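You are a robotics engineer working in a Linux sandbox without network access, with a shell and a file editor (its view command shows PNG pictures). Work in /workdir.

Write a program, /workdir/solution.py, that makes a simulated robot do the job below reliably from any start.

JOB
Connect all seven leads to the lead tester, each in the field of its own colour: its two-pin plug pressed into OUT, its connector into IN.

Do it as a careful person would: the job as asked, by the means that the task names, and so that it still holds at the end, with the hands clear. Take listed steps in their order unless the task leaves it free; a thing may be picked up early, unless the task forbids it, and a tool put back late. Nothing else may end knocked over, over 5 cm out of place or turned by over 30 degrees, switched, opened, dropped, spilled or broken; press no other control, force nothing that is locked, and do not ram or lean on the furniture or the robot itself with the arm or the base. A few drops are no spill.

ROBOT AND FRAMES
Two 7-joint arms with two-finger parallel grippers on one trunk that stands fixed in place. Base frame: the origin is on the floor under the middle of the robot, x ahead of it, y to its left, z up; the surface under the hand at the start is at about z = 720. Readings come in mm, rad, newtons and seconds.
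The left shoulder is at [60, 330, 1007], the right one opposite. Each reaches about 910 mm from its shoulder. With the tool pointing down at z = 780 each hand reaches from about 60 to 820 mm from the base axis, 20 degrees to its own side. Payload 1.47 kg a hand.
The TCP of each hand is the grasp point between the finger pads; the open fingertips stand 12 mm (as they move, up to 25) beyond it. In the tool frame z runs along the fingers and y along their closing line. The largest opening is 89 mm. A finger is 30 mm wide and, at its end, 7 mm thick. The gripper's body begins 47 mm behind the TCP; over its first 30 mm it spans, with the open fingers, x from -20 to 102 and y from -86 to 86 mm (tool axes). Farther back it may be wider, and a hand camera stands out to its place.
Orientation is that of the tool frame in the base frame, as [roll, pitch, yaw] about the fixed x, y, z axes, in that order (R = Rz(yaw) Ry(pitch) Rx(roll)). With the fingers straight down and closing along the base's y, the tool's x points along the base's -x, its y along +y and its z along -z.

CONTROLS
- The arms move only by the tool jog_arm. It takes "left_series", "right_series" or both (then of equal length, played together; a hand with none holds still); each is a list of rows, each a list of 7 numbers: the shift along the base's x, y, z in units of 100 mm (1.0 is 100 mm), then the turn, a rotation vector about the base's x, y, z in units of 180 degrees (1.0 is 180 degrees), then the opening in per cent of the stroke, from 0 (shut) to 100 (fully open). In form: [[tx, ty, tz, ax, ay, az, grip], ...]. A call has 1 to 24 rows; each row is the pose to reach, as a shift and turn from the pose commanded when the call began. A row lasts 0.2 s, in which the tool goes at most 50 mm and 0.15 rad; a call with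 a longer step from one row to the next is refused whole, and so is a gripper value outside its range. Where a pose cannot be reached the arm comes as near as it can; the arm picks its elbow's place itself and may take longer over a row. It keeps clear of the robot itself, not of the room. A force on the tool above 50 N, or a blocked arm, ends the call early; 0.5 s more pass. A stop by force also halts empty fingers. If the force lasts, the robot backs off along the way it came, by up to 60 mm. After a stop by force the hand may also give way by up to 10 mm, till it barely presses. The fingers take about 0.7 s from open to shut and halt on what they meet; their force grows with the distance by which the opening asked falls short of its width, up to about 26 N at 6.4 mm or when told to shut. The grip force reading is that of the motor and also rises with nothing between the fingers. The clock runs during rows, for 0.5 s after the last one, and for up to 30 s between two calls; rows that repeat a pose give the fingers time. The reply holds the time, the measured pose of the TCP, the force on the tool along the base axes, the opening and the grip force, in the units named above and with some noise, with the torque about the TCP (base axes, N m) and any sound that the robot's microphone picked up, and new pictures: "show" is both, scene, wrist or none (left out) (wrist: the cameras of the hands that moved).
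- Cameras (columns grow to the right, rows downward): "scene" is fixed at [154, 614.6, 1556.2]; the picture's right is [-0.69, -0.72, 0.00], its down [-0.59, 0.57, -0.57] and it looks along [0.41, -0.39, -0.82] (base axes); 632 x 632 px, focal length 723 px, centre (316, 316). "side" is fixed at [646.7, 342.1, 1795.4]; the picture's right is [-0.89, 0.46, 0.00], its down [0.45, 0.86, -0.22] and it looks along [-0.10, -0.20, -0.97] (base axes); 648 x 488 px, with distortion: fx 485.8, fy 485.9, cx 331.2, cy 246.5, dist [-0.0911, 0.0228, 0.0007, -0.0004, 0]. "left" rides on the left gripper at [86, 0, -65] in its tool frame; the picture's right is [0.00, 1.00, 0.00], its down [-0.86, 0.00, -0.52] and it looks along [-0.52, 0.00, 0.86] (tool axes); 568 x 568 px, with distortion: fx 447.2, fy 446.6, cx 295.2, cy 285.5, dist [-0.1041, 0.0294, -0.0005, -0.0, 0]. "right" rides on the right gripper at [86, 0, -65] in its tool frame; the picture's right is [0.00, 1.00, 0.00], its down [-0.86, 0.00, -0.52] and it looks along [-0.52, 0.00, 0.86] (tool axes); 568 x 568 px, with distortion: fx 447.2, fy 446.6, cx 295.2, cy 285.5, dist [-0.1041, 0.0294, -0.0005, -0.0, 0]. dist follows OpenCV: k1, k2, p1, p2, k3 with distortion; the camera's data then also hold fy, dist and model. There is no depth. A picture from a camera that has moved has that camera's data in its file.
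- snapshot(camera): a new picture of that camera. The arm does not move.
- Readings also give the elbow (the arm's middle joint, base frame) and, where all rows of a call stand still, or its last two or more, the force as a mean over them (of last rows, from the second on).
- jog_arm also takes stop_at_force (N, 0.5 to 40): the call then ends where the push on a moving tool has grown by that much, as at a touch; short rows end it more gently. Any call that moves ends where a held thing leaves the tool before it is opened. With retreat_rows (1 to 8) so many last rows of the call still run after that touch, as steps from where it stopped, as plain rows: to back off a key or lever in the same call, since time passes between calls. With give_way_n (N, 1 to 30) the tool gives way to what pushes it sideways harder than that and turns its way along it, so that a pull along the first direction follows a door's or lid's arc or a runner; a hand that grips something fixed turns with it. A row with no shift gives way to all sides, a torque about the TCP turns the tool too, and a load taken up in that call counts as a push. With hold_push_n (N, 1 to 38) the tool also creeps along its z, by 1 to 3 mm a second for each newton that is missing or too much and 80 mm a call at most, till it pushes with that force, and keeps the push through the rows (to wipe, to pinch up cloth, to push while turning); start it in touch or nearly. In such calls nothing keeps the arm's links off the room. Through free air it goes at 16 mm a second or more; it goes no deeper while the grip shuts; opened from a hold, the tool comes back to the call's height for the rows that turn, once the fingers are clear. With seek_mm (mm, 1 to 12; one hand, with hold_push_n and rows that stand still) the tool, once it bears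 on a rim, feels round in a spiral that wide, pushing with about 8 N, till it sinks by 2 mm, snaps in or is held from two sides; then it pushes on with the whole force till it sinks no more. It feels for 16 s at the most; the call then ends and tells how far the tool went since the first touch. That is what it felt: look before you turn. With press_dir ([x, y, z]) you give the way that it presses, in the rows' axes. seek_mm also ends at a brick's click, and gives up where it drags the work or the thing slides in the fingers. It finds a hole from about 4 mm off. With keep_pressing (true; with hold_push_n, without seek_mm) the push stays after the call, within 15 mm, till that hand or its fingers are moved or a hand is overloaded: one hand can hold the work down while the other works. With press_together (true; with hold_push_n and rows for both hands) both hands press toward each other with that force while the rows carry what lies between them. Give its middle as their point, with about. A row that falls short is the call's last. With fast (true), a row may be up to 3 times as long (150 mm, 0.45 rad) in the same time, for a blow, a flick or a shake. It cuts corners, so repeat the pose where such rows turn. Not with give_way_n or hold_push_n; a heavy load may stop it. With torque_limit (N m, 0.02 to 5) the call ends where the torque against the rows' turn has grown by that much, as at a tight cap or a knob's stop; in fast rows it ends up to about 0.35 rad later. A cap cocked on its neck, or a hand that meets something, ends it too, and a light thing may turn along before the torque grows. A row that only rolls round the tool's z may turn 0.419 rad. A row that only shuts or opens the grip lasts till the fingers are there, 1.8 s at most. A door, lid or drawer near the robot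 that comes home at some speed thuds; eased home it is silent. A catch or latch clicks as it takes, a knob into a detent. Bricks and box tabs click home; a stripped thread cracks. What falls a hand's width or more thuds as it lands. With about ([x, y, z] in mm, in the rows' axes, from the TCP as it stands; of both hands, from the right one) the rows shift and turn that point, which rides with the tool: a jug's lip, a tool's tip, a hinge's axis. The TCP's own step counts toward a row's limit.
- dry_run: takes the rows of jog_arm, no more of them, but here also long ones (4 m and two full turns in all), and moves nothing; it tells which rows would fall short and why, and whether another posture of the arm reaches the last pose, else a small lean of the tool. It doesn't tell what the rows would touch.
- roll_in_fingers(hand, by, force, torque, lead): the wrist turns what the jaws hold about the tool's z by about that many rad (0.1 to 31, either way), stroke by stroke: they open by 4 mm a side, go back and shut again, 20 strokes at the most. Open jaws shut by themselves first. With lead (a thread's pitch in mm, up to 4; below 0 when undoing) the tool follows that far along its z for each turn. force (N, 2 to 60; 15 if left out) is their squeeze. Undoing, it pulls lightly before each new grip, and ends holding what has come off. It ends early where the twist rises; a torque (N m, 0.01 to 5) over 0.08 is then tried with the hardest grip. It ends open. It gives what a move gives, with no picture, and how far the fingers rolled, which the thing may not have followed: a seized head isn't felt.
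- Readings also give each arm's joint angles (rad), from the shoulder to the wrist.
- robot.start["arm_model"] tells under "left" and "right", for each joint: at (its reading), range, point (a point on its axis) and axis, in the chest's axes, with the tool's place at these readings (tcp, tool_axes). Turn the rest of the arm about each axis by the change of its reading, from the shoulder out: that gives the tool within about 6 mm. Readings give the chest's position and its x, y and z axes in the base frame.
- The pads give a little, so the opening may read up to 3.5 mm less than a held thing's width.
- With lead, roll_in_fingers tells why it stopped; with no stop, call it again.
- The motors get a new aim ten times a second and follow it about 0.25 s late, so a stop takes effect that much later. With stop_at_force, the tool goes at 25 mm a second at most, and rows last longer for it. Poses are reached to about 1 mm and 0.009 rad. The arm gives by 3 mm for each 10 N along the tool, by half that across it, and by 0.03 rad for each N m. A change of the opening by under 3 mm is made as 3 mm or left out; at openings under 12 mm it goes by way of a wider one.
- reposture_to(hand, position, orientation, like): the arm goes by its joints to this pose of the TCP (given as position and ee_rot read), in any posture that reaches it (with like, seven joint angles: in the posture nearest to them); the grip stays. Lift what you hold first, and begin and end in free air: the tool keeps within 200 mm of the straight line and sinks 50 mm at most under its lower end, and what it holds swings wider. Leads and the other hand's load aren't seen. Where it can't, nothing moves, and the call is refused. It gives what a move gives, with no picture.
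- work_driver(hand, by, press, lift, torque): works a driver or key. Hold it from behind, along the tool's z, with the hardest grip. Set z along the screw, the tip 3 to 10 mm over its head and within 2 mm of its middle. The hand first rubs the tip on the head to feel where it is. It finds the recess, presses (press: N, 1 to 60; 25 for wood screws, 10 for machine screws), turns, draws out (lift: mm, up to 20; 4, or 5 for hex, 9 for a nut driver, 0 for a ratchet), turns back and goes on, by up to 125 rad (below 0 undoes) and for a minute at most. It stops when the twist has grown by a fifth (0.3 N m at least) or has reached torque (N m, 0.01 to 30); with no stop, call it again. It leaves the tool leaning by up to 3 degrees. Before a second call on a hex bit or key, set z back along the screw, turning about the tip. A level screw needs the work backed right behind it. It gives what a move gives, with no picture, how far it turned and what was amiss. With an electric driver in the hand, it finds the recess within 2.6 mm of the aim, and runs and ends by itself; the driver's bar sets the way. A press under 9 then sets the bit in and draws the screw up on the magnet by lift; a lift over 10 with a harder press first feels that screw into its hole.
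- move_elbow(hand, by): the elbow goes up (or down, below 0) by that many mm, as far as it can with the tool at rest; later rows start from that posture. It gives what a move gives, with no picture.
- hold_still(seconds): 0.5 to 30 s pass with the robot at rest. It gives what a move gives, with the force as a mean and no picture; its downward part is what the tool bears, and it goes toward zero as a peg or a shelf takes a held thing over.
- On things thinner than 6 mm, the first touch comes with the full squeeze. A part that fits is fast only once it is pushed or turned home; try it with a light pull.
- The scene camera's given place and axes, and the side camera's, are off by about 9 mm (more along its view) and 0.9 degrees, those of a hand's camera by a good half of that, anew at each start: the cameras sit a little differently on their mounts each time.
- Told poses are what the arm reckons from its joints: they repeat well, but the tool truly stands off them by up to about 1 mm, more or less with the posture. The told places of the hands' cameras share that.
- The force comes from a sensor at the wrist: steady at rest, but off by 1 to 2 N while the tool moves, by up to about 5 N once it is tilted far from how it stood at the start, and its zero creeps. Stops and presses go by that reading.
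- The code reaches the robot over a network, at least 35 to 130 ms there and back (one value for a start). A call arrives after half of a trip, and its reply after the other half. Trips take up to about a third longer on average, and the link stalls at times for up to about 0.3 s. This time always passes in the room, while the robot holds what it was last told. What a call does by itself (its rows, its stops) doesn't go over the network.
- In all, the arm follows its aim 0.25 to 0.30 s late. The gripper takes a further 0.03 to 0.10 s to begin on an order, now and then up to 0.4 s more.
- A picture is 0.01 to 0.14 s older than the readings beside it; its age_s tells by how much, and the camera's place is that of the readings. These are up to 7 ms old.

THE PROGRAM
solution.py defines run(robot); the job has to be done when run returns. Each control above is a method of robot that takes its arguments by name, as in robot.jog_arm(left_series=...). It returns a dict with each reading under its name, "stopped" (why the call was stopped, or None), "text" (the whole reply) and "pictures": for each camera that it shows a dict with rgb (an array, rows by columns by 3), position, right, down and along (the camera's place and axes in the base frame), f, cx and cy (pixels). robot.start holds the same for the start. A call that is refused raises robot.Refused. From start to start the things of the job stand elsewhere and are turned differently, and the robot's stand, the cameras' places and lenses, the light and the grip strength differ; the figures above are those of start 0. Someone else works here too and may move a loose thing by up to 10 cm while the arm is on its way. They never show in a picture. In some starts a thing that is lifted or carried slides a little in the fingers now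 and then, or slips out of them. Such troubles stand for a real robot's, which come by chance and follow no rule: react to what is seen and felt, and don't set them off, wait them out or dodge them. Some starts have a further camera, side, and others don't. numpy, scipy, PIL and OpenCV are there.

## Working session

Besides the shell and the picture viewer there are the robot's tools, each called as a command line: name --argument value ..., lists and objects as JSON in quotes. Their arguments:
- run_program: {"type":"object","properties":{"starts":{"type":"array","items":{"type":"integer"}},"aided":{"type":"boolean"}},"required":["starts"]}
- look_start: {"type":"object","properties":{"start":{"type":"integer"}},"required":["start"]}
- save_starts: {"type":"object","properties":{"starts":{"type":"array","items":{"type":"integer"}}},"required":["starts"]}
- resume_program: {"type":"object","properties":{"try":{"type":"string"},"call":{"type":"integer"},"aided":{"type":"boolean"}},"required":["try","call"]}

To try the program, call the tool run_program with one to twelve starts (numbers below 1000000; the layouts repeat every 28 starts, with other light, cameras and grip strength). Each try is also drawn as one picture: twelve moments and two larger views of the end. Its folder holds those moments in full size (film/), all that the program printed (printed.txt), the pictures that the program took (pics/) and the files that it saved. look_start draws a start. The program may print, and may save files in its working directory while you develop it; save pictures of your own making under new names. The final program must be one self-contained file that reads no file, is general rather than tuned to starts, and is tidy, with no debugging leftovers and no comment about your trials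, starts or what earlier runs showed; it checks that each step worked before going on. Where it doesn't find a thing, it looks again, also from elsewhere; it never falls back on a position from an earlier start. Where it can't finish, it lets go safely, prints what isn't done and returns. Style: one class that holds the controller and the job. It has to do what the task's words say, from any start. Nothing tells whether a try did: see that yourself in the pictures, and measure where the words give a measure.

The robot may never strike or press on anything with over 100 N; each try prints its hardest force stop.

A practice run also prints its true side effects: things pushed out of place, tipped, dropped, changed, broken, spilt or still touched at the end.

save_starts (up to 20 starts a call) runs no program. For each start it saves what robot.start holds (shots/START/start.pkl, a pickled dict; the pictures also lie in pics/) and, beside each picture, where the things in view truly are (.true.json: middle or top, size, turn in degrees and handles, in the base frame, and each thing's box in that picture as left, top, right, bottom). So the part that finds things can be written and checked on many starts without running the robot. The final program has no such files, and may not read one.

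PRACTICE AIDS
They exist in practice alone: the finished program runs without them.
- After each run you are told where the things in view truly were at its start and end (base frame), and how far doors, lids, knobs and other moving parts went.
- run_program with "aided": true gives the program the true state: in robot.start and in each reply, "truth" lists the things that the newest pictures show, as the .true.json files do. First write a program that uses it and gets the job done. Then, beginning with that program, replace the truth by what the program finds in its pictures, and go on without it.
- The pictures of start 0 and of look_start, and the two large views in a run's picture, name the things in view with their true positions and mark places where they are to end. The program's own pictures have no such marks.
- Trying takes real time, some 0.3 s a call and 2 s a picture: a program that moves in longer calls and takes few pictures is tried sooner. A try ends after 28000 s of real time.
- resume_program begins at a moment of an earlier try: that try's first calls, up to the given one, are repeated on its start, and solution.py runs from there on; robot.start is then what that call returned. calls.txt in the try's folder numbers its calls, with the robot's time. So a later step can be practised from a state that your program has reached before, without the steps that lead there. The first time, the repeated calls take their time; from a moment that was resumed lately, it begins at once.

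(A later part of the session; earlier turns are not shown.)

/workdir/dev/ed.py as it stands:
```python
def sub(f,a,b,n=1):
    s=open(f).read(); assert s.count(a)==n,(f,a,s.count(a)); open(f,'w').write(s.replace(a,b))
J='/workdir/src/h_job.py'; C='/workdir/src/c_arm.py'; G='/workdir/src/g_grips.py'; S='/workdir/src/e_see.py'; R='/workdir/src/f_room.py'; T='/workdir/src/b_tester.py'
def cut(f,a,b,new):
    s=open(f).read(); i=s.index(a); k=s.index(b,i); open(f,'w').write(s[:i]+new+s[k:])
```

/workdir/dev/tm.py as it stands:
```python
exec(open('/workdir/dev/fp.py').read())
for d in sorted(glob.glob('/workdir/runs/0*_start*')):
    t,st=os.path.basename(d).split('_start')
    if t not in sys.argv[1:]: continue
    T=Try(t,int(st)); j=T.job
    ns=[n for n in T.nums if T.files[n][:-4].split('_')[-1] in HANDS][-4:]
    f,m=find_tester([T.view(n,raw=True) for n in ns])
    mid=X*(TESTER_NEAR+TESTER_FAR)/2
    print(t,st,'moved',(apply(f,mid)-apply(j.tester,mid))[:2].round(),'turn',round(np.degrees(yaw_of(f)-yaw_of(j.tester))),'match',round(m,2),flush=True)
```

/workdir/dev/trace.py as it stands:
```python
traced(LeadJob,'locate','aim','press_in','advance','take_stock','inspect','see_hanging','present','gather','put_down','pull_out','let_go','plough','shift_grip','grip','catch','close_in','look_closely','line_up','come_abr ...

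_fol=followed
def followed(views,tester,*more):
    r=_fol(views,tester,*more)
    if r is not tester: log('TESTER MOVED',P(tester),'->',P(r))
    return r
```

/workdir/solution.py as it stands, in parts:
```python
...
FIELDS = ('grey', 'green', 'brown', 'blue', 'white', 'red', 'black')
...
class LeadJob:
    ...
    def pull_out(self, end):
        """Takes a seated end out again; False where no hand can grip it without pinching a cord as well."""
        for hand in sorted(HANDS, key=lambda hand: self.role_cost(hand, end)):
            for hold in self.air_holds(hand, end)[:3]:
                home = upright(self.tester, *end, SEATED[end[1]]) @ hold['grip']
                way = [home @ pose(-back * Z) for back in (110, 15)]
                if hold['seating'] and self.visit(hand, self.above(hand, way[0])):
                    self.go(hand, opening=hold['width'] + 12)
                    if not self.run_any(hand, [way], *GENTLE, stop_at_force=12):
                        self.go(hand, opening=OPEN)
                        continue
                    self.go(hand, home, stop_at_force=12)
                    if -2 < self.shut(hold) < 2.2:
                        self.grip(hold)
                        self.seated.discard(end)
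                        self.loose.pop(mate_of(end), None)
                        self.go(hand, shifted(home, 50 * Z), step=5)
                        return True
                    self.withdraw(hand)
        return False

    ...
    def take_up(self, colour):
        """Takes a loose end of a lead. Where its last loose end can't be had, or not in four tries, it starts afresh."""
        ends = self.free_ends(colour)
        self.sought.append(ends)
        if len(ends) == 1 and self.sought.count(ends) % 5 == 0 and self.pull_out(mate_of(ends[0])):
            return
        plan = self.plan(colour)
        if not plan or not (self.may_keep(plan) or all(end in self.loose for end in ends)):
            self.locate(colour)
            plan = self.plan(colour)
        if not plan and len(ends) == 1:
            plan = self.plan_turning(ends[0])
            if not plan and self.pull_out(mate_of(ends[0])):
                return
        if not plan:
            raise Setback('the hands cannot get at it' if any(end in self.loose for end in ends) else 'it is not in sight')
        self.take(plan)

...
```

View /workdir/view/a.png

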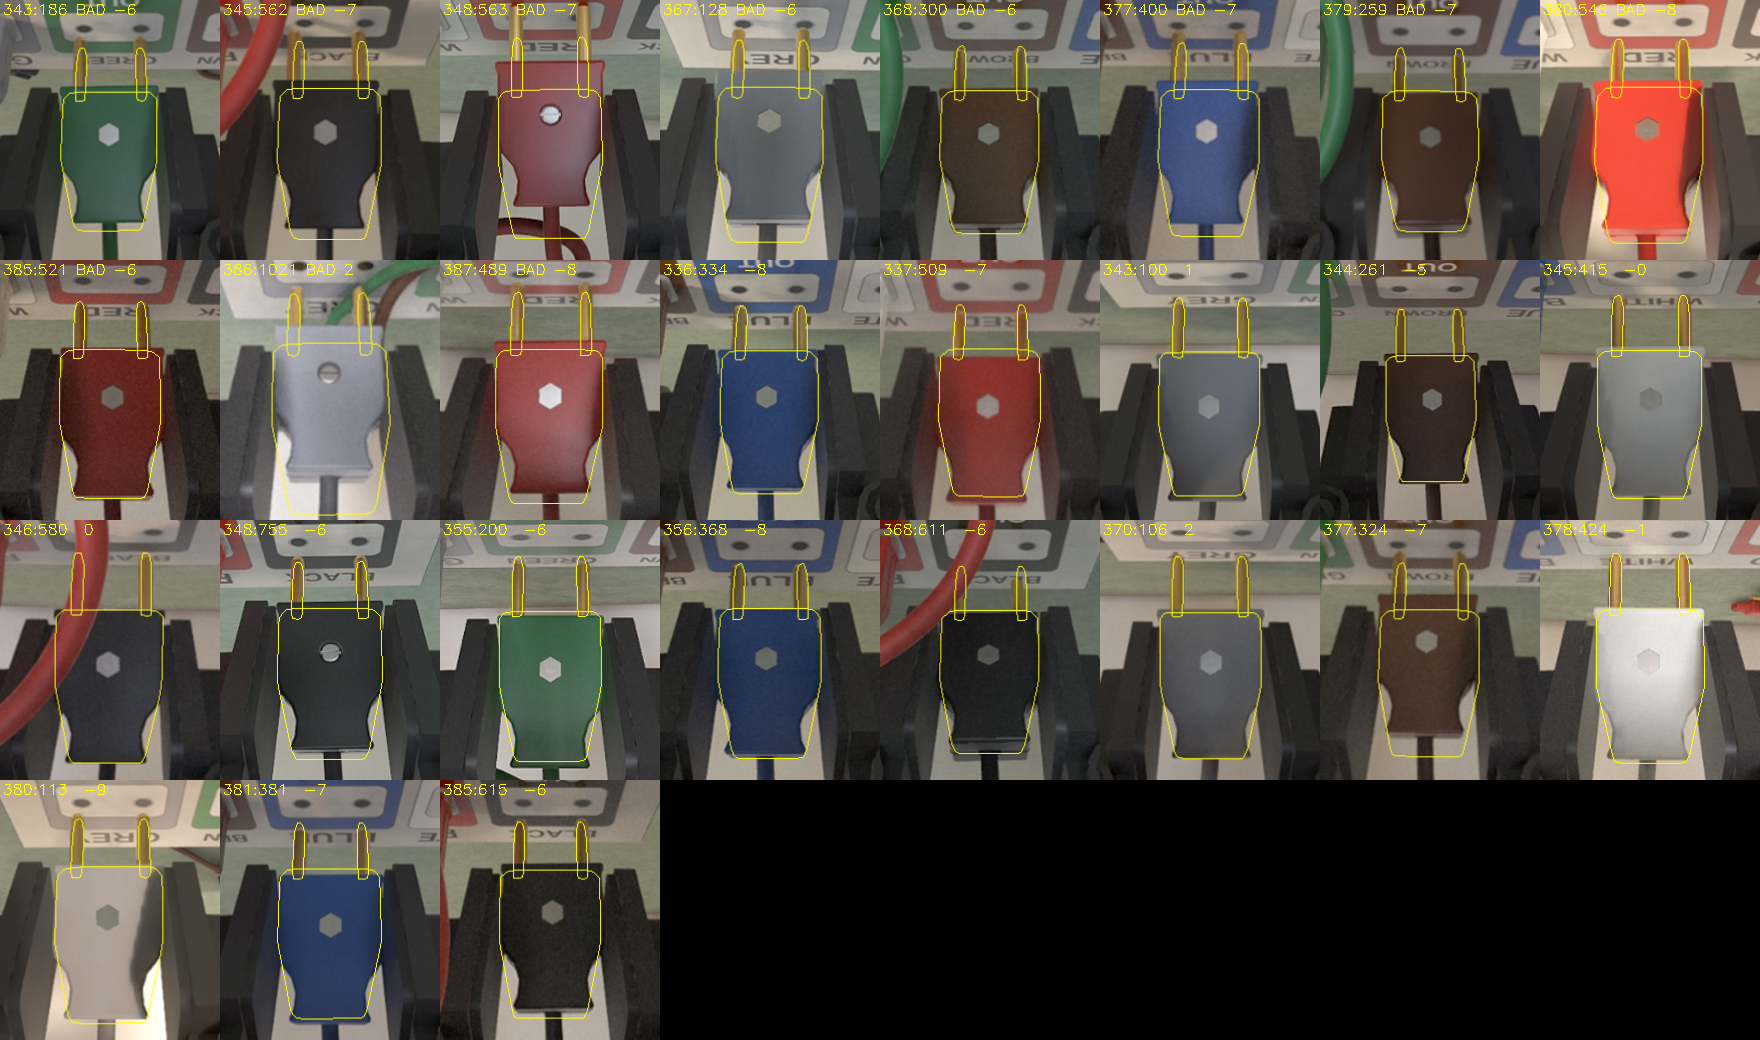

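```bash
cd /workdir && python - <<'EOF'
exec(open('dev/ed.py').read())
sub(J,'''        """Takes a seated end out again; False where no hand can grip it without pinching a cord as well."""
''','''        """Takes a seated end out again; False where no hand can, or where it may drag other leads along."""
        if any(0 < FIELDS.index(colour) - FIELDS.index(end[0]) < 4 for colour, _ in self.seated):
            return False
''')
sub(J,'''Where its last loose end can't be had, or not in four tries, it starts afresh."""''','''Where its last loose end can't be had, or not in three tries, it starts afresh."""''')
sub(J,"self.sought.count(ends) % 5 == 0","self.sought.count(ends) % 4 == 0")
EOF
cat src/[a-m]*.py > solution.py && python -m pyflakes solution.py; python -c "import ast;ast.parse(open('solution.py').read())"; rm -rf src_v043; cp -r src src_v043; grep -n "def pull_out" -A26 solution.py; cat dev/z1.py | head -30
```

```text
1628:    def pull_out(self, end):
1629-        """Takes a seated end out again; False where no hand can, or where it may drag other leads along."""
1630-        if any(0 < FIELDS.index(colour) - FIELDS.index(end[0]) < 4 for colour, _ in self.seated):
1631-            return False
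1632-        for hand in sorted(HANDS, key=lambda hand: self.role_cost(hand, end)):
1633-            for hold in self.air_holds(hand, end)[:3]:
1634-                home = upright(self.tester, *end, SEATED[end[1]]) @ hold['grip']
1635-                way = [home @ pose(-back * Z) for back in (110, 15)]
1636-                if hold['seating'] and self.visit(hand, self.above(hand, way[0])):
1637-                    self.go(hand, opening=hold['width'] + 12)
1638-                    if not self.run_any(hand, [way], *GENTLE, stop_at_force=12):
1639-                        self.go(hand, opening=OPEN)
1640-                        continue
1641-                    self.go(hand, home, stop_at_force=12)
1642-                    if -2 < self.shut(hold) < 2.2:
1643-                        self.grip(hold)
1644-                        self.seated.discard(end)
1645-                        self.loose.pop(mate_of(end), None)
1646-                        self.go(hand, shifted(home, 50 * Z), step=5)
1647-                        return True
1648-                    self.withdraw(hand)
1649-        return False
1650-
1651-    def withdraw(self, hand):
1652-        """Opens the fingers a little, draws them off what they held, and lifts the hand clear."""
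1653-        self.held.pop(hand, None)
1654-        self.move(hand, opening=min(self.gap(hand) + 9, OPEN))
exec(open('/workdir/dev/fake.py').read().split("if __name__")[0])
import re
def load(t,st,n):
    """job in the state of a try at call n, on a kinematic stand-in"""
    j=Dry(Fake(pickle.load(open(f'/workdir/shots/{st%28}/start.pkl','rb'))))
    vars(j).update(pickle.load(open(f'/workdir/runs/{t}_start{st}/state{n:03d}.pkl','rb'))); j.txt=''; j.offset=0
    for l in open(f'/workdir/runs/{t}_start{st}/log.txt'):
        m=re.match(r'\s+#(\d+) \w+ (\w) n=.*gap=(\S+) q=(\[.*?\])',l)
        if m and int(m[1])<=n:
            h='left' if m[2]=='l' else 'right'; j.robot.q[h]=np.array(eval(m[4])); j.robot.gap[h]=float(m[3])
    for h,o in j.held.items(): j.robot.width[h]=o['width']
    j.now=j.robot.state(); return j
python3.13: No module named pyflakes
```

```bash
cd /workdir && cat src/[a-m]*.py | diff - solution.py && echo same && diff -rq src src_v043; python -c "import ast;ast.parse(open('solution.py').read())" && wc -l solution.py
```

```text
same
2045 solution.py
```

run_program --starts '[388,389,390,391,392,393,394,395,396,397,398,399]'

```text
start 388: the program ran to its end; ended at 3603 s after 1762 calls; force stops 1, the hardest at 53 N; side effects: none; picture: runs/043_start388/film.png
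truly, at the start (base frame, mm): black lead middle [637.0, -273.0, 723.0]; black lead plug middle [605.0, -166.0, 727.0], turned 3.0 degrees; black lead connector middle [658.0, -165.0, 727.0], turned 3.0 degrees; red lead middle [805.0, 361.0, 723.0]; red lead plug middle [808.0, 249.0, 727.0], turned -165.0 degrees; red lead connector middle [857.0, 264.0, 727.0], turned -165.0 degrees; white lead middle [543.0, -315.0, 723.0]; white lead plug middle [510.0, -208.0, 727.0], turned 4.0 degrees; white lead connector middle [562.0, -206.0, 727.0], turned 4.0 degrees; blue lead middle [522.0, 438.0, 723.0]; blue lead plug middle [487.0, 332.0, 727.0], turned 175.0 degrees; blue lead connector middle [539.0, 329.0, 727.0], turned 175.0 degrees; brown lead middle [760.0, 13.0, 723.0]; brown lead plug middle [794.0, 120.0, 727.0], turned -31.0 degrees; brown lead connector middle [838.0, 91.0, 727.0], turned -31.0 degrees; green lead middle [678.0, 470.0, 723.0]
truly, at the end (base frame, mm): black lead middle [619.0, 169.0, 864.0]; black lead plug middle [631.0, 205.0, 785.0], turned 75.0 degrees; black lead connector middle [576.0, 219.0, 788.0], turned 74.0 degrees; red lead middle [581.0, 137.0, 806.0]; red lead plug middle [619.0, 159.0, 785.0], turned 75.0 degrees; red lead connector middle [565.0, 173.0, 788.0], turned 77.0 degrees; white lead middle [541.0, 139.0, 799.0]; white lead plug middle [607.0, 113.0, 785.0], turned -105.0 degrees; white lead connector middle [512.0, 151.0, 733.0], turned 160.0 degrees; blue lead middle [551.0, 46.0, 818.0]; blue lead plug middle [594.0, 66.0, 785.0], turned 75.0 degrees; blue lead connector middle [540.0, 80.0, 788.0], turned 74.0 degrees; brown lead middle [560.0, -16.0, 823.0]; brown lead plug middle [582.0, 20.0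, 785.0], turned 75.0 degrees; brown lead connector middle [528.0, 34.0, 787.0], turned 74.0 degrees; green lead middle [534.0, -43.0, 819.0]
white setback: it does not go in
white setback: the hand cannot lift it
white setback: the hand cannot lift it
white setback: it is not where it was
white setback: it is not where it was
white setback: it is not where it was
white setback: it is not where it was
white setback: it is not where it was
white setback: it is not where it was
white setback: it is not where it was
white setback: it is not where it was
white setback: it does not go in
white setback: it does not go in
white setback: stopped in row 19 (right hand): the arm was blocked (forearm on something outside); the commanded pose is now the measured one
white setback: it does not lie as it seemed to
white setback: it does not lie as it seemed to
white setback: the hands cannot get at it
white setback: the hands cannot get at it
white setback: the hands cannot get at it
white setback: the hands cannot get at it
white setback: the hands cannot get at it
white setback: the hands cannot get at it
white setback: the hands cannot get at it
white setback: the hands cannot get at it
white setback: the hands cannot get at it
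white setback: the hands cannot get at it
white setback: the hands cannot get at it
white setback: the hands cannot get at it
white setback: the hands cannot get at it
white setback: the hands cannot get at it
white setback: the hands cannot get at it
white setback: the hands cannot get at it
white setback: the hands cannot get at it
white setback: the hands cannot get at it
white setback: the hands cannot get at it
white setback: the hands cannot get at it
white setback: the hands cannot get at it
white setback: the hands cannot get at it
white setback: the hands cannot get at it
white setback: the hands cannot get at it
white setback: the hands cannot get at it
white setback: the hands cannot get at it
white setback: the hands cannot get at it
white setback: the hands cannot get at it
white setback: the hands cannot get at it
white setback: the hands cannot get at it
white setback: the hands cannot get at it
white setback: the hands cannot get at it
white setback: the hands cannot get at it
white setback: the hands cannot get at it
white setback: the hands cannot get at it
white setback: the hands cannot get at it
white setback: the hands cannot get at it
white setback: the hands cannot get at it
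white setback: the hands cannot get at it
white setback: the hands cannot get at it
Not done: white connector

start 389: the program ran to its end; ended at 4526 s after 2088 calls; force stops 0; side effects: none; picture: runs/043_start389/film.png
truly, at the start (base frame, mm): black lead middle [682.0, -274.0, 724.0]; black lead plug middle [654.0, -165.0, 728.0], turned 1.0 degrees; black lead connector middle [706.0, -167.0, 727.0], turned 0.0 degrees; red lead middle [817.0, 477.0, 723.0]; red lead plug middle [776.0, 372.0, 727.0], turned 172.0 degrees; red lead connector middle [828.0, 367.0, 727.0], turned 172.0 degrees; white lead middle [618.0, -250.0, 725.0]; white lead plug middle [546.0, -169.0, 727.0], turned 29.0 degrees; white lead connector middle [588.0, -141.0, 727.0], turned 23.0 degrees; blue lead middle [442.0, 442.0, 723.0]; blue lead plug middle [447.0, 330.0, 727.0], turned -164.0 degrees; blue lead connector middle [497.0, 346.0, 727.0], turned -164.0 degrees; brown lead middle [772.0, 63.0, 723.0]; brown lead plug middle [791.0, 173.0, 727.0], turned -23.0 degrees; brown lead connector middle [838.0, 151.0, 727.0], turned -23.0 degrees; green lead middle [708.0, 433.0, 723.0]
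truly, at the end (base frame, mm): black lead middle [607.0, 110.0, 805.0]; black lead plug middle [536.0, 141.0, 743.0], turned 32.0 degrees; black lead connector middle [524.0, 156.0, 743.0], turned 38.0 degrees; red lead middle [596.0, 187.0, 811.0]; red lead plug middle [653.0, 182.0, 785.0], turned 84.0 degrees; red lead connector middle [597.0, 188.0, 787.0], turned 83.0 degrees; white lead middle [666.0, 126.0, 870.0]; white lead plug middle [648.0, 134.0, 786.0], turned 84.0 degrees; white lead connector middle [592.0, 141.0, 788.0], turned 84.0 degrees; blue lead middle [587.0, 88.0, 805.0]; blue lead plug middle [642.0, 87.0, 785.0], turned 84.0 degrees; blue lead connector middle [587.0, 92.0, 787.0], turned 83.0 degrees; brown lead middle [648.0, 16.0, 862.0]; brown lead plug middle [637.0, 39.0, 785.0], turned 84.0 degrees; brown lead connector middle [582.0, 45.0, 787.0], turned 83.0 degrees; green lead middle [600.0, -35.0, 803.0]
grey setback: its hanging end is not in sight
grey setback: its hanging end cannot be got at
grey setback: stopped in row 15 (left hand): the force on the tool changed by as much as was asked; the commanded pose now lies on the row's line, as far along as the tool got
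grey setback: it does not go in
grey setback: its hanging end cannot be got at
grey setback: its hanging end cannot be got at
grey setback: its hanging end cannot be got at
grey setback: its hanging end cannot be got at
black setback: it is not where it was
black setback: it is not in sight
black setback: it is not in sight
black setback: it is not where it was
black setback: it is not in sight
black setback: it is not in sight
black setback: it is not in sight
black setback: it is not in sight
grey setback: it does not lie as it seemed to
grey setback: the fingers have not got it
grey setback: stopped in row 18 (right hand): the force on the tool changed by as much as was asked; the commanded pose now lies on the row's line, as far along as the tool got
black setback: it is not in sight
black setback: it is not in sight
black setback: it is not in sight
black setback: it is not in sight
black setback: it is not in sight
black setback: it is not in sight
black setback: it is not in sight
black setback: it is not in sight
black setback: it is not in sight
black setback: it is not in sight
black setback: it is not in sight
black setback: it is not in sight
black setback: it is not in sight
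black setback: it is not in sight
black setback: it is not in sight
black setback: it is not in sight
black setback: it is not in sight
black setback: it is not in sight
black setback: it is not in sight
black setback: it is not in sight
black setback: it is not in sight
black setback: it is not in sight
Not done: black plug, black connector

start 390: the program ran to its end; ended at 1357 s after 648 calls; force stops 0; side effects: none; picture: runs/043_start390/film.png
truly, at the start (base frame, mm): black lead middle [628.0, -371.0, 724.0]; black lead plug middle [605.0, -261.0, 727.0], turned -2.0 degrees; black lead connector middle [659.0, -265.0, 728.0], turned -3.0 degrees; red lead middle [696.0, 308.0, 723.0]; red lead plug middle [742.0, 205.0, 727.0], turned -142.0 degrees; red lead connector middle [782.0, 239.0, 727.0], turned -142.0 degrees; white lead middle [391.0, -284.0, 723.0]; white lead plug middle [384.0, -173.0, 727.0], turned -10.0 degrees; white lead connector middle [435.0, -183.0, 727.0], turned -10.0 degrees; blue lead middle [332.0, 199.0, 723.0]; blue lead plug middle [374.0, 95.0, 727.0], turned -145.0 degrees; blue lead connector middle [415.0, 127.0, 727.0], turned -145.0 degrees; brown lead middle [739.0, -90.0, 723.0]; brown lead plug middle [742.0, 5.0, 727.0], turned -9.0 degrees; brown lead connector middle [793.0, -6.0, 727.0], turned -9.0 degrees; green lead middle [561.0, 332.0, 723.0]
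truly, at the end (base frame, mm): black lead middle [537.0, 94.0, 819.0]; black lead plug middle [597.0, 109.0, 785.0], turned -90.0 degrees; black lead connector middle [540.0, 110.0, 789.0], turned -90.0 degrees; red lead middle [545.0, 59.0, 804.0]; red lead plug middle [597.0, 60.0, 785.0], turned 90.0 degrees; red lead connector middle [541.0, 62.0, 789.0], turned 89.0 degrees; white lead middle [596.0, -26.0, 860.0]; white lead plug middle [597.0, 13.0, 785.0], turned 90.0 degrees; white lead connector middle [541.0, 13.0, 787.0], turned 89.0 degrees; blue lead middle [551.0, -79.0, 824.0]; blue lead plug middle [597.0, -35.0, 785.0], turned 90.0 degrees; blue lead connector middle [541.0, -35.0, 787.0], turned 90.0 degrees; brown lead middle [617.0, -83.0, 823.0]; brown lead plug middle [597.0, -83.0, 785.0], turned 90.0 degrees; brown lead connector middle [541.0, -83.0, 787.0], turned 89.0 degrees; green lead middle [548.0, -147.0, 805.0]
brown setback: it does not lie as it seemed to
black setback: it is not where it was
black setback: its hanging end cannot be got at
All seven leads are connected.

start 391: the program ran to its end; ended at 1380 s after 633 calls; force stops 0; side effects: none; picture: runs/043_start391/film.png
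truly, at the start (base frame, mm): black lead middle [630.0, -324.0, 723.0]; black lead plug middle [604.0, -215.0, 727.0], turned 0.0 degrees; black lead connector middle [656.0, -217.0, 727.0], turned 0.0 degrees; red lead middle [781.0, 280.0, 723.0]; red lead plug middle [819.0, 174.0, 727.0], turned -147.0 degrees; red lead connector middle [861.0, 204.0, 727.0], turned -147.0 degrees; white lead middle [478.0, -335.0, 723.0]; white lead plug middle [469.0, -223.0, 727.0], turned -9.0 degrees; white lead connector middle [520.0, -233.0, 727.0], turned -9.0 degrees; blue lead middle [511.0, 255.0, 723.0]; blue lead plug middle [425.0, 184.0, 727.0], turned 143.0 degrees; blue lead connector middle [467.0, 154.0, 727.0], turned 143.0 degrees; brown lead middle [755.0, 19.0, 723.0]; brown lead plug middle [704.0, 119.0, 727.0], turned 14.0 degrees; brown lead connector middle [755.0, 130.0, 727.0], turned 14.0 degrees; green lead middle [715.0, 371.0, 724.0]
truly, at the end (base frame, mm): black lead middle [620.0, 144.0, 845.0]; black lead plug middle [632.0, 195.0, 785.0], turned 89.0 degrees; black lead connector middle [575.0, 197.0, 788.0], turned 88.0 degrees; red lead middle [575.0, 144.0, 804.0]; red lead plug middle [631.0, 147.0, 785.0], turned 89.0 degrees; red lead connector middle [575.0, 148.0, 787.0], turned 88.0 degrees; white lead middle [634.0, 72.0, 866.0]; white lead plug middle [629.0, 99.0, 785.0], turned 89.0 degrees; white lead connector middle [573.0, 100.0, 787.0], turned 88.0 degrees; blue lead middle [570.0, 44.0, 809.0]; blue lead plug middle [628.0, 51.0, 785.0], turned 89.0 degrees; blue lead connector middle [572.0, 52.0, 787.0], turned 88.0 degrees; brown lead middle [628.0, -22.0, 871.0]; brown lead plug middle [627.0, 3.0, 785.0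], turned 89.0 degrees; brown lead connector middle [571.0, 4.0, 787.0], turned 88.0 degrees; green lead middle [641.0, -21.0, 834.0]
green setback: it does not go in
green setback: the hands cannot bring it to its field
All seven leads are connected.

start 392: the program ran to its end; ended at 1122 s after 532 calls; force stops 0; side effects: none; picture: runs/043_start392/film.png
truly, at the start (base frame, mm): black lead middle [629.0, -224.0, 723.0]; black lead plug middle [604.0, -115.0, 727.0], turned 0.0 degrees; black lead connector middle [656.0, -117.0, 727.0], turned 0.0 degrees; red lead middle [720.0, 461.0, 723.0]; red lead plug middle [767.0, 359.0, 727.0], turned -142.0 degrees; red lead connector middle [807.0, 393.0, 727.0], turned -142.0 degrees; white lead middle [477.0, -209.0, 723.0]; white lead plug middle [448.0, -100.0, 727.0], turned 1.0 degrees; white lead connector middle [501.0, -101.0, 727.0], turned 1.0 degrees; blue lead middle [368.0, 503.0, 723.0]; blue lead plug middle [404.0, 397.0, 727.0], turned -148.0 degrees; blue lead connector middle [447.0, 426.0, 727.0], turned -148.0 degrees; brown lead middle [802.0, 78.0, 723.0]; brown lead plug middle [758.0, 180.0, 727.0], turned 10.0 degrees; brown lead connector middle [810.0, 188.0, 727.0], turned 10.0 degrees; green lead middle [695.0, 386.0, 723.0]
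truly, at the end (base frame, mm): black lead middle [561.0, 263.0, 871.0]; black lead plug middle [556.0, 287.0, 785.0], turned 100.0 degrees; black lead connector middle [501.0, 278.0, 787.0], turned 99.0 degrees; red lead middle [523.0, 208.0, 820.0]; red lead plug middle [565.0, 240.0, 785.0], turned 100.0 degrees; red lead connector middle [510.0, 230.0, 787.0], turned 100.0 degrees; white lead middle [588.0, 156.0, 846.0]; white lead plug middle [573.0, 192.0, 785.0], turned 100.0 degrees; white lead connector middle [518.0, 183.0, 787.0], turned 99.0 degrees; blue lead middle [540.0, 116.0, 816.0]; blue lead plug middle [581.0, 145.0, 785.0], turned 100.0 degrees; blue lead connector middle [526.0, 136.0, 787.0], turned 100.0 degrees; brown lead middle [583.0, 59.0, 830.0]; brown lead plug middle [589.0, 98.0, 785.0], turned 100.0 degrees; brown lead connector middle [534.0, 89.0, 788.0], turned 99.0 degrees; green lead middle [548.0, 40.0, 803.0]
All seven leads are connected.

start 393: the program ran to its end; ended at 1431 s after 643 calls; force stops 0; side effects: none; picture: runs/043_start393/film.png
truly, at the start (base frame, mm): black lead middle [721.0, -104.0, 723.0]; black lead plug middle [715.0, -4.0, 727.0], turned 5.0 degrees; black lead connector middle [767.0, -1.0, 727.0], turned 5.0 degrees; red lead middle [796.0, 397.0, 723.0]; red lead plug middle [804.0, 285.0, 727.0], turned -163.0 degrees; red lead connector middle [853.0, 302.0, 727.0], turned -163.0 degrees; white lead middle [460.0, -197.0, 723.0]; white lead plug middle [388.0, -112.0, 727.0], turned 27.0 degrees; white lead connector middle [436.0, -90.0, 727.0], turned 27.0 degrees; blue lead middle [562.0, 534.0, 723.0]; blue lead plug middle [496.0, 444.0, 727.0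], turned 157.0 degrees; blue lead connector middle [545.0, 425.0, 727.0], turned 157.0 degrees; brown lead middle [715.0, 179.0, 723.0]; brown lead plug middle [676.0, 284.0, 727.0], turned 7.0 degrees; brown lead connector middle [728.0, 288.0, 727.0], turned 7.0 degrees; green lead middle [670.0, 510.0, 723.0]
truly, at the end (base frame, mm): black lead middle [462.0, 295.0, 805.0]; black lead plug middle [520.0, 305.0, 785.0], turned 102.0 degrees; black lead connector middle [465.0, 294.0, 787.0], turned 101.0 degrees; red lead middle [527.0, 225.0, 842.0]; red lead plug middle [530.0, 258.0, 785.0], turned 102.0 degrees; red lead connector middle [475.0, 247.0, 787.0], turned 101.0 degrees; white lead middle [550.0, 175.0, 859.0]; white lead plug middle [540.0, 211.0, 785.0], turned 102.0 degrees; white lead connector middle [485.0, 200.0, 787.0], turned 100.0 degrees; blue lead middle [526.0, 135.0, 818.0]; blue lead plug middle [549.0, 164.0, 785.0], turned 102.0 degrees; blue lead connector middle [495.0, 153.0, 787.0], turned 100.0 degrees; brown lead middle [555.0, 79.0, 820.0]; brown lead plug middle [559.0, 117.0, 785.0], turned 102.0 degrees; brown lead connector middle [504.0, 106.0, 787.0], turned 100.0 degrees; green lead middle [540.0, 41.0, 808.0]
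red setback: it does not go in
All seven leads are connected.

start 394: the program ran to its end; ended at 1250 s after 612 calls; force stops 0; side effects: none; picture: runs/043_start394/film.png
truly, at the start (base frame, mm): black lead middle [632.0, -274.0, 724.0]; black lead plug middle [604.0, -165.0, 727.0], turned 0.0 degrees; black lead connector middle [659.0, -168.0, 728.0], turned 2.0 degrees; red lead middle [807.0, 397.0, 723.0]; red lead plug middle [766.0, 292.0, 727.0], turned 172.0 degrees; red lead connector middle [818.0, 287.0, 727.0], turned 172.0 degrees; white lead middle [551.0, -256.0, 723.0]; white lead plug middle [498.0, -157.0, 727.0], turned 15.0 degrees; white lead connector middle [549.0, -146.0, 727.0], turned 15.0 degrees; blue lead middle [556.0, 473.0, 723.0]; blue lead plug middle [496.0, 379.0, 727.0], turned 161.0 degrees; blue lead connector middle [546.0, 364.0, 727.0], turned 161.0 degrees; brown lead middle [789.0, 24.0, 723.0]; brown lead plug middle [745.0, 127.0, 727.0], turned 10.0 degrees; brown lead connector middle [797.0, 134.0, 727.0], turned 10.0 degrees; green lead middle [676.0, 407.0, 723.0]
truly, at the end (base frame, mm): black lead middle [551.0, 198.0, 819.0]; black lead plug middle [560.0, 231.0, 785.0], turned 89.0 degrees; black lead connector middle [504.0, 233.0, 787.0], turned 88.0 degrees; red lead middle [502.0, 178.0, 806.0]; red lead plug middle [559.0, 183.0, 785.0], turned 89.0 degrees; red lead connector middle [503.0, 184.0, 787.0], turned 89.0 degrees; white lead middle [553.0, 117.0, 875.0]; white lead plug middle [558.0, 135.0, 785.0], turned 89.0 degrees; white lead connector middle [502.0, 136.0, 787.0], turned 87.0 degrees; blue lead middle [513.0, 70.0, 810.0]; blue lead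 plug middle [557.0, 87.0, 785.0], turned 89.0 degrees; blue lead connector middle [501.0, 88.0, 788.0], turned 89.0 degrees; brown lead middle [548.0, 5.0, 819.0]; brown lead plug middle [556.0, 39.0, 785.0], turned 89.0 degrees; brown lead connector middle [500.0, 41.0, 787.0], turned 88.0 degrees; green lead middle [508.0, -24.0, 806.0]
black setback: it is not where it was
black setback: the fingers have not got it
All seven leads are connected.

start 395: the program ran to its end; ended at 1325 s after 598 calls; force stops 1, the hardest at 50 N; side effects: none; picture: runs/043_start395/film.png
truly, at the start (base frame, mm): black lead middle [680.0, -324.0, 723.0]; black lead plug middle [654.0, -215.0, 727.0], turned 0.0 degrees; black lead connector middle [706.0, -217.0, 727.0], turned 0.0 degrees; red lead middle [878.0, 385.0, 723.0]; red lead plug middle [830.0, 283.0, 727.0], turned 168.0 degrees; red lead connector middle [881.0, 274.0, 727.0], turned 168.0 degrees; white lead middle [488.0, -241.0, 723.0]; white lead plug middle [493.0, -129.0, 727.0], turned -16.0 degrees; white lead connector middle [543.0, -146.0, 727.0], turned -16.0 degrees; blue lead middle [530.0, 419.0, 723.0]; blue lead plug middle [502.0, 311.0, 727.0], turned 178.0 degrees; blue lead connector middle [554.0, 312.0, 727.0], turned 178.0 degrees; brown lead middle [750.0, 73.0, 723.0]; brown lead plug middle [753.0, 185.0, 727.0], turned -15.0 degrees; brown lead connector middle [803.0, 170.0, 727.0], turned -15.0 degrees; green lead middle [736.0, 374.0, 723.0]
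truly, at the end (base frame, mm): black lead middle [673.0, 152.0, 869.0]; black lead plug middle [672.0, 180.0, 785.0], turned 89.0 degrees; black lead connector middle [616.0, 181.0, 787.0], turned 88.0 degrees; red lead middle [614.0, 123.0, 809.0]; red lead plug middle [671.0, 131.0, 785.0], turned 89.0 degrees; red lead connector middle [615.0, 132.0, 787.0], turned 88.0 degrees; white lead middle [664.0, 39.0, 855.0]; white lead plug middle [670.0, 84.0, 785.0], turned 89.0 degrees; white lead connector middle [614.0, 84.0, 787.0], turned 88.0 degrees; blue lead middle [624.0, 11.0, 804.0]; blue lead plug middle [669.0, 35.0, 785.0], turned 89.0 degrees; blue lead connector middle [613.0, 36.0, 787.0], turned 89.0 degrees; brown lead middle [693.0, 4.0, 835.0]; brown lead plug middle [668.0, -12.0, 785.0], turned 89.0 degrees; brown lead connector middle [612.0, -11.0, 788.0], turned 89.0 degrees; green lead middle [638.0, -90.0, 824.0]
All seven leads are connected.

start 396: the program ran to its end; ended at 1597 s after 727 calls; force stops 0; side effects: none; picture: runs/043_start396/film.png
truly, at the start (base frame, mm): black lead middle [630.0, -374.0, 723.0]; black lead plug middle [604.0, -265.0, 727.0], turned 0.0 degrees; black lead connector middle [656.0, -267.0, 727.0], turned 0.0 degrees; red lead middle [767.0, 304.0, 723.0]; red lead plug middle [789.0, 194.0, 727.0], turned -155.0 degrees; red lead connector middle [835.0, 217.0, 727.0], turned -155.0 degrees; white lead middle [432.0, -352.0, 723.0]; white lead plug middle [393.0, -248.0, 727.0], turned 7.0 degrees; white lead connector middle [445.0, -243.0, 727.0], turned 7.0 degrees; blue lead middle [424.0, 304.0, 723.0]; blue lead plug middle [430.0, 192.0, 727.0], turned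 -164.0 degrees; blue lead connector middle [479.0, 209.0, 727.0], turned -164.0 degrees; brown lead middle [829.0, -133.0, 723.0]; brown lead plug middle [784.0, -30.0, 727.0], turned 10.0 degrees; brown lead connector middle [836.0, -23.0, 727.0], turned 10.0 degrees; green lead middle [550.0, 344.0, 723.0]
truly, at the end (base frame, mm): black lead middle [616.0, 114.0, 869.0]; black lead plug middle [612.0, 139.0, 785.0], turned 94.0 degrees; black lead connector middle [556.0, 135.0, 788.0], turned 93.0 degrees; red lead middle [563.0, 83.0, 802.0]; red lead plug middle [615.0, 91.0, 785.0], turned 94.0 degrees; red lead connector middle [559.0, 87.0, 787.0], turned 93.0 degrees; white lead middle [620.0, 6.0, 863.0]; white lead plug middle [618.0, 43.0, 785.0], turned 94.0 degrees; white lead connector middle [562.0, 39.0, 787.0], turned 93.0 degrees; blue lead middle [579.0, -30.0, 806.0]; blue lead plug middle [622.0, -5.0, 785.0], turned 94.0 degrees; blue lead connector middle [566.0, -9.0, 787.0], turned 94.0 degrees; brown lead middle [634.0, -34.0, 796.0]; brown lead plug middle [625.0, -53.0, 785.0], turned 94.0 degrees; brown lead connector middle [569.0, -57.0, 787.0], turned 94.0 degrees; green lead middle [587.0, -132.0, 805.0]
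brown setback: it does not go in
All seven leads are connected.

start 397: the program ran to its end; ended at 1227 s after 599 calls; force stops 0; side effects: none; picture: runs/043_start397/film.png
truly, at the start (base frame, mm): black lead middle [782.0, -166.0, 723.0]; black lead plug middle [718.0, -74.0, 727.0], turned 22.0 degrees; black lead connector middle [767.0, -57.0, 727.0], turned 22.0 degrees; red lead middle [773.0, 397.0, 723.0]; red lead plug middle [724.0, 295.0, 727.0], turned 168.0 degrees; red lead connector middle [776.0, 286.0, 727.0], turned 168.0 degrees; white lead middle [375.0, -267.0, 723.0]; white lead plug middle [389.0, -156.0, 727.0], turned -20.0 degrees; white lead connector middle [437.0, -175.0, 727.0], turned -20.0 degrees; blue lead middle [519.0, 461.0, 723.0]; blue lead plug middle [499.0, 351.0, 727.0], turned -177.0 degrees; blue lead connector middle [551.0, 356.0, 727.0], turned -177.0 degrees; brown lead middle [817.0, 18.0, 723.0]; brown lead plug middle [740.0, 100.0, 727.0], turned 30.0 degrees; brown lead connector middle [786.0, 124.0, 727.0], turned 30.0 degrees; green lead middle [612.0, 488.0, 723.0]
truly, at the end (base frame, mm): black lead middle [621.0, 181.0, 861.0]; black lead plug middle [629.0, 216.0, 785.0], turned 75.0 degrees; black lead connector middle [575.0, 231.0, 787.0], turned 73.0 degrees; red lead middle [557.0, 177.0, 805.0]; red lead plug middle [616.0, 170.0, 785.0], turned 75.0 degrees; red lead connector middle [562.0, 184.0, 787.0], turned 73.0 degrees; white lead middle [587.0, 84.0, 860.0]; white lead plug middle [604.0, 124.0, 785.0], turned 75.0 degrees; white lead connector middle [549.0, 138.0, 787.0], turned 73.0 degrees; blue lead middle [552.0, 60.0, 817.0]; blue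 lead plug middle [591.0, 77.0, 785.0], turned 75.0 degrees; blue lead connector middle [537.0, 92.0, 787.0], turned 74.0 degrees; brown lead middle [557.0, -5.0, 823.0]; brown lead plug middle [578.0, 31.0, 785.0], turned 75.0 degrees; brown lead connector middle [524.0, 46.0, 787.0], turned 73.0 degrees; green lead middle [529.0, -31.0, 819.0]
grey setback: stopped in row 1 (right hand): the force on the tool changed by as much as was asked; the commanded pose now lies on the row's line, as far along as the tool got
All seven leads are connected.

start 398: the program ran to its end; ended at 2221 s after 1008 calls; force stops 0; side effects: none; picture: runs/043_start398/film.png
truly, at the start (base frame, mm): black lead middle [725.0, -159.0, 723.0]; black lead plug middle [701.0, -50.0, 727.0], turned -1.0 degrees; black lead connector middle [755.0, -54.0, 728.0], turned -1.0 degrees; red lead middle [796.0, 343.0, 723.0]; red lead plug middle [807.0, 231.0, 727.0], turned -161.0 degrees; red lead connector middle [855.0, 250.0, 727.0], turned -161.0 degrees; white lead middle [399.0, -165.0, 723.0]; white lead plug middle [401.0, -54.0, 727.0], turned -14.0 degrees; white lead connector middle [451.0, -68.0, 727.0], turned -14.0 degrees; blue lead middle [504.0, 373.0, 723.0]; blue lead plug middle [426.0, 293.0, 727.0], turned 149.0 degrees; blue lead connector middle [471.0, 268.0, 727.0], turned 149.0 degrees; brown lead middle [765.0, 43.0, 723.0]; brown lead plug middle [739.0, 152.0, 727.0], turned 0.0 degrees; brown lead connector middle [791.0, 149.0, 727.0], turned 0.0 degrees; green lead middle [712.0, 370.0, 723.0]
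truly, at the end (base frame, mm): black lead middle [605.0, 232.0, 867.0]; black lead plug middle [605.0, 262.0, 785.0], turned 88.0 degrees; black lead connector middle [549.0, 264.0, 788.0], turned 87.0 degrees; red lead middle [547.0, 211.0, 803.0]; red lead plug middle [603.0, 213.0, 785.0], turned 88.0 degrees; red lead connector middle [547.0, 216.0, 787.0], turned 87.0 degrees; white lead middle [593.0, 128.0, 862.0]; white lead plug middle [602.0, 166.0, 785.0], turned 88.0 degrees; white lead connector middle [546.0, 168.0, 787.0], turned 87.0 degrees; blue lead middle [552.0, 92.0, 803.0]; blue lead plug middle [600.0, 117.0, 785.0], turned 88.0 degrees; blue lead connector middle [544.0, 119.0, 787.0], turned 88.0 degrees; brown lead middle [615.0, 84.0, 807.0]; brown lead plug middle [598.0, 69.0, 785.0], turned 88.0 degrees; brown lead connector middle [542.0, 72.0, 787.0], turned 88.0 degrees; green lead middle [534.0, 23.0, 797.0]
grey setback: it does not go in
grey setback: the fingers have not got it
grey setback: its hanging end cannot be got at
grey setback: its hanging end cannot be got at
grey setback: its hanging end is not in sight
grey setback: its hanging end cannot be got at
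grey setback: it does not lie as it seemed to
grey setback: it does not lie as it seemed to
brown setback: the hands cannot bring it to its field
brown setback: the hands cannot bring it to its field
white setback: it is not where it was
All seven leads are connected.

start 399: the program ran to its end; ended at 1120 s after 540 calls; force stops 0; side effects: none; picture: runs/043_start399/film.png
truly, at the start (base frame, mm): black lead middle [698.0, -157.0, 726.0]; black lead plug middle [727.0, -51.0, 727.0], turned -25.0 degrees; black lead connector middle [773.0, -75.0, 727.0], turned -25.0 degrees; red lead middle [698.0, 436.0, 723.0]; red lead plug middle [736.0, 330.0, 727.0], turned -147.0 degrees; red lead connector middle [778.0, 360.0, 727.0], turned -147.0 degrees; white lead middle [442.0, -250.0, 723.0]; white lead plug middle [413.0, -142.0, 727.0], turned 2.0 degrees; white lead connector middle [465.0, -142.0, 727.0], turned 2.0 degrees; blue lead middle [399.0, 446.0, 723.0]; blue lead plug middle [382.0, 336.0, 727.0], turned -175.0 degrees; blue lead connector middle [434.0, 342.0, 727.0], turned -175.0 degrees; brown lead middle [763.0, 109.0, 723.0]; brown lead plug middle [748.0, 220.0, 727.0], turned -5.0 degrees; brown lead connector middle [799.0, 213.0, 727.0], turned -5.0 degrees; green lead middle [507.0, 430.0, 723.0]
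truly, at the end (base frame, mm): black lead middle [597.0, 166.0, 853.0]; black lead plug middle [600.0, 215.0, 785.0], turned 94.0 degrees; black lead connector middle [544.0, 212.0, 787.0], turned 92.0 degrees; red lead middle [549.0, 159.0, 807.0]; red lead plug middle [603.0, 167.0, 785.0], turned 94.0 degrees; red lead connector middle [548.0, 163.0, 787.0], turned 93.0 degrees; white lead middle [609.0, 89.0, 866.0]; white lead plug middle [606.0, 119.0, 785.0], turned 94.0 degrees; white lead connector middle [550.0, 116.0, 787.0], turned 93.0 degrees; blue lead middle [563.0, 46.0, 808.0]; blue lead plug middle [609.0, 71.0, 785.0], turned 94.0 degrees; blue lead connector middle [553.0, 67.0, 787.0], turned 94.0 degrees; brown lead middle [609.0, -12.0, 820.0]; brown lead plug middle [612.0, 23.0, 785.0], turned 94.0 degrees; brown lead connector middle [556.0, 20.0, 787.0], turned 93.0 degrees; green lead middle [573.0, -46.0, 809.0]
black setback: it does not lie as it seemed to
All seven leads are connected.
```

```bash
cd /workdir && cat dev/ends.py && python dev/ends.py 043; python dev/tm.py 043
```

```text
# ends.py TRY -> last-but-one inspection picture (right hand) of each start
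import sys,glob,cv2,os,numpy as np
sys.path.insert(0,'/workdir/dev'); from mont import mont
ims=[];names=[]
for d in sorted(glob.glob(f'/workdir/runs/{sys.argv[1]}_start*')):
    fs=sorted(glob.glob(d+'/pics/*_right.png'),key=lambda f:int(os.path.basename(f).split('_')[0]))
    a=cv2.imread(fs[-2])[90:410,135:455]; ims.append(cv2.resize((255*(a/255.)**0.8).astype(np.uint8),(440,440),interpolation=cv2.INTER_CUBIC)); names.append(d.split('start')[1])
cv2.imwrite('/workdir/view/a.png',mont(ims,4,440,names))
043 388 moved [-0. -0.] turn 1 match 0.61
043 389 moved [-0. -0.] turn 0 match 0.61
043 390 moved [-2. -0.] turn 0 match 0.59
043 391 moved [-1. -0.] turn -1 match 0.63
043 392 moved [-0. -0.] turn 0 match 0.58
043 393 moved [-0. -1.] turn 0 match 0.57
043 394 moved [-1. -0.] turn -1 match 0.6
043 395 moved [-1. -0.] turn -1 match 0.6
043 396 moved [-1. -0.] turn 0 match 0.61
043 397 moved [-2.  0.] turn -1 match 0.62
043 398 moved [0. 0.] turn 0 match 0.59
043 399 moved [-1. -0.] turn 0 match 0.6
```

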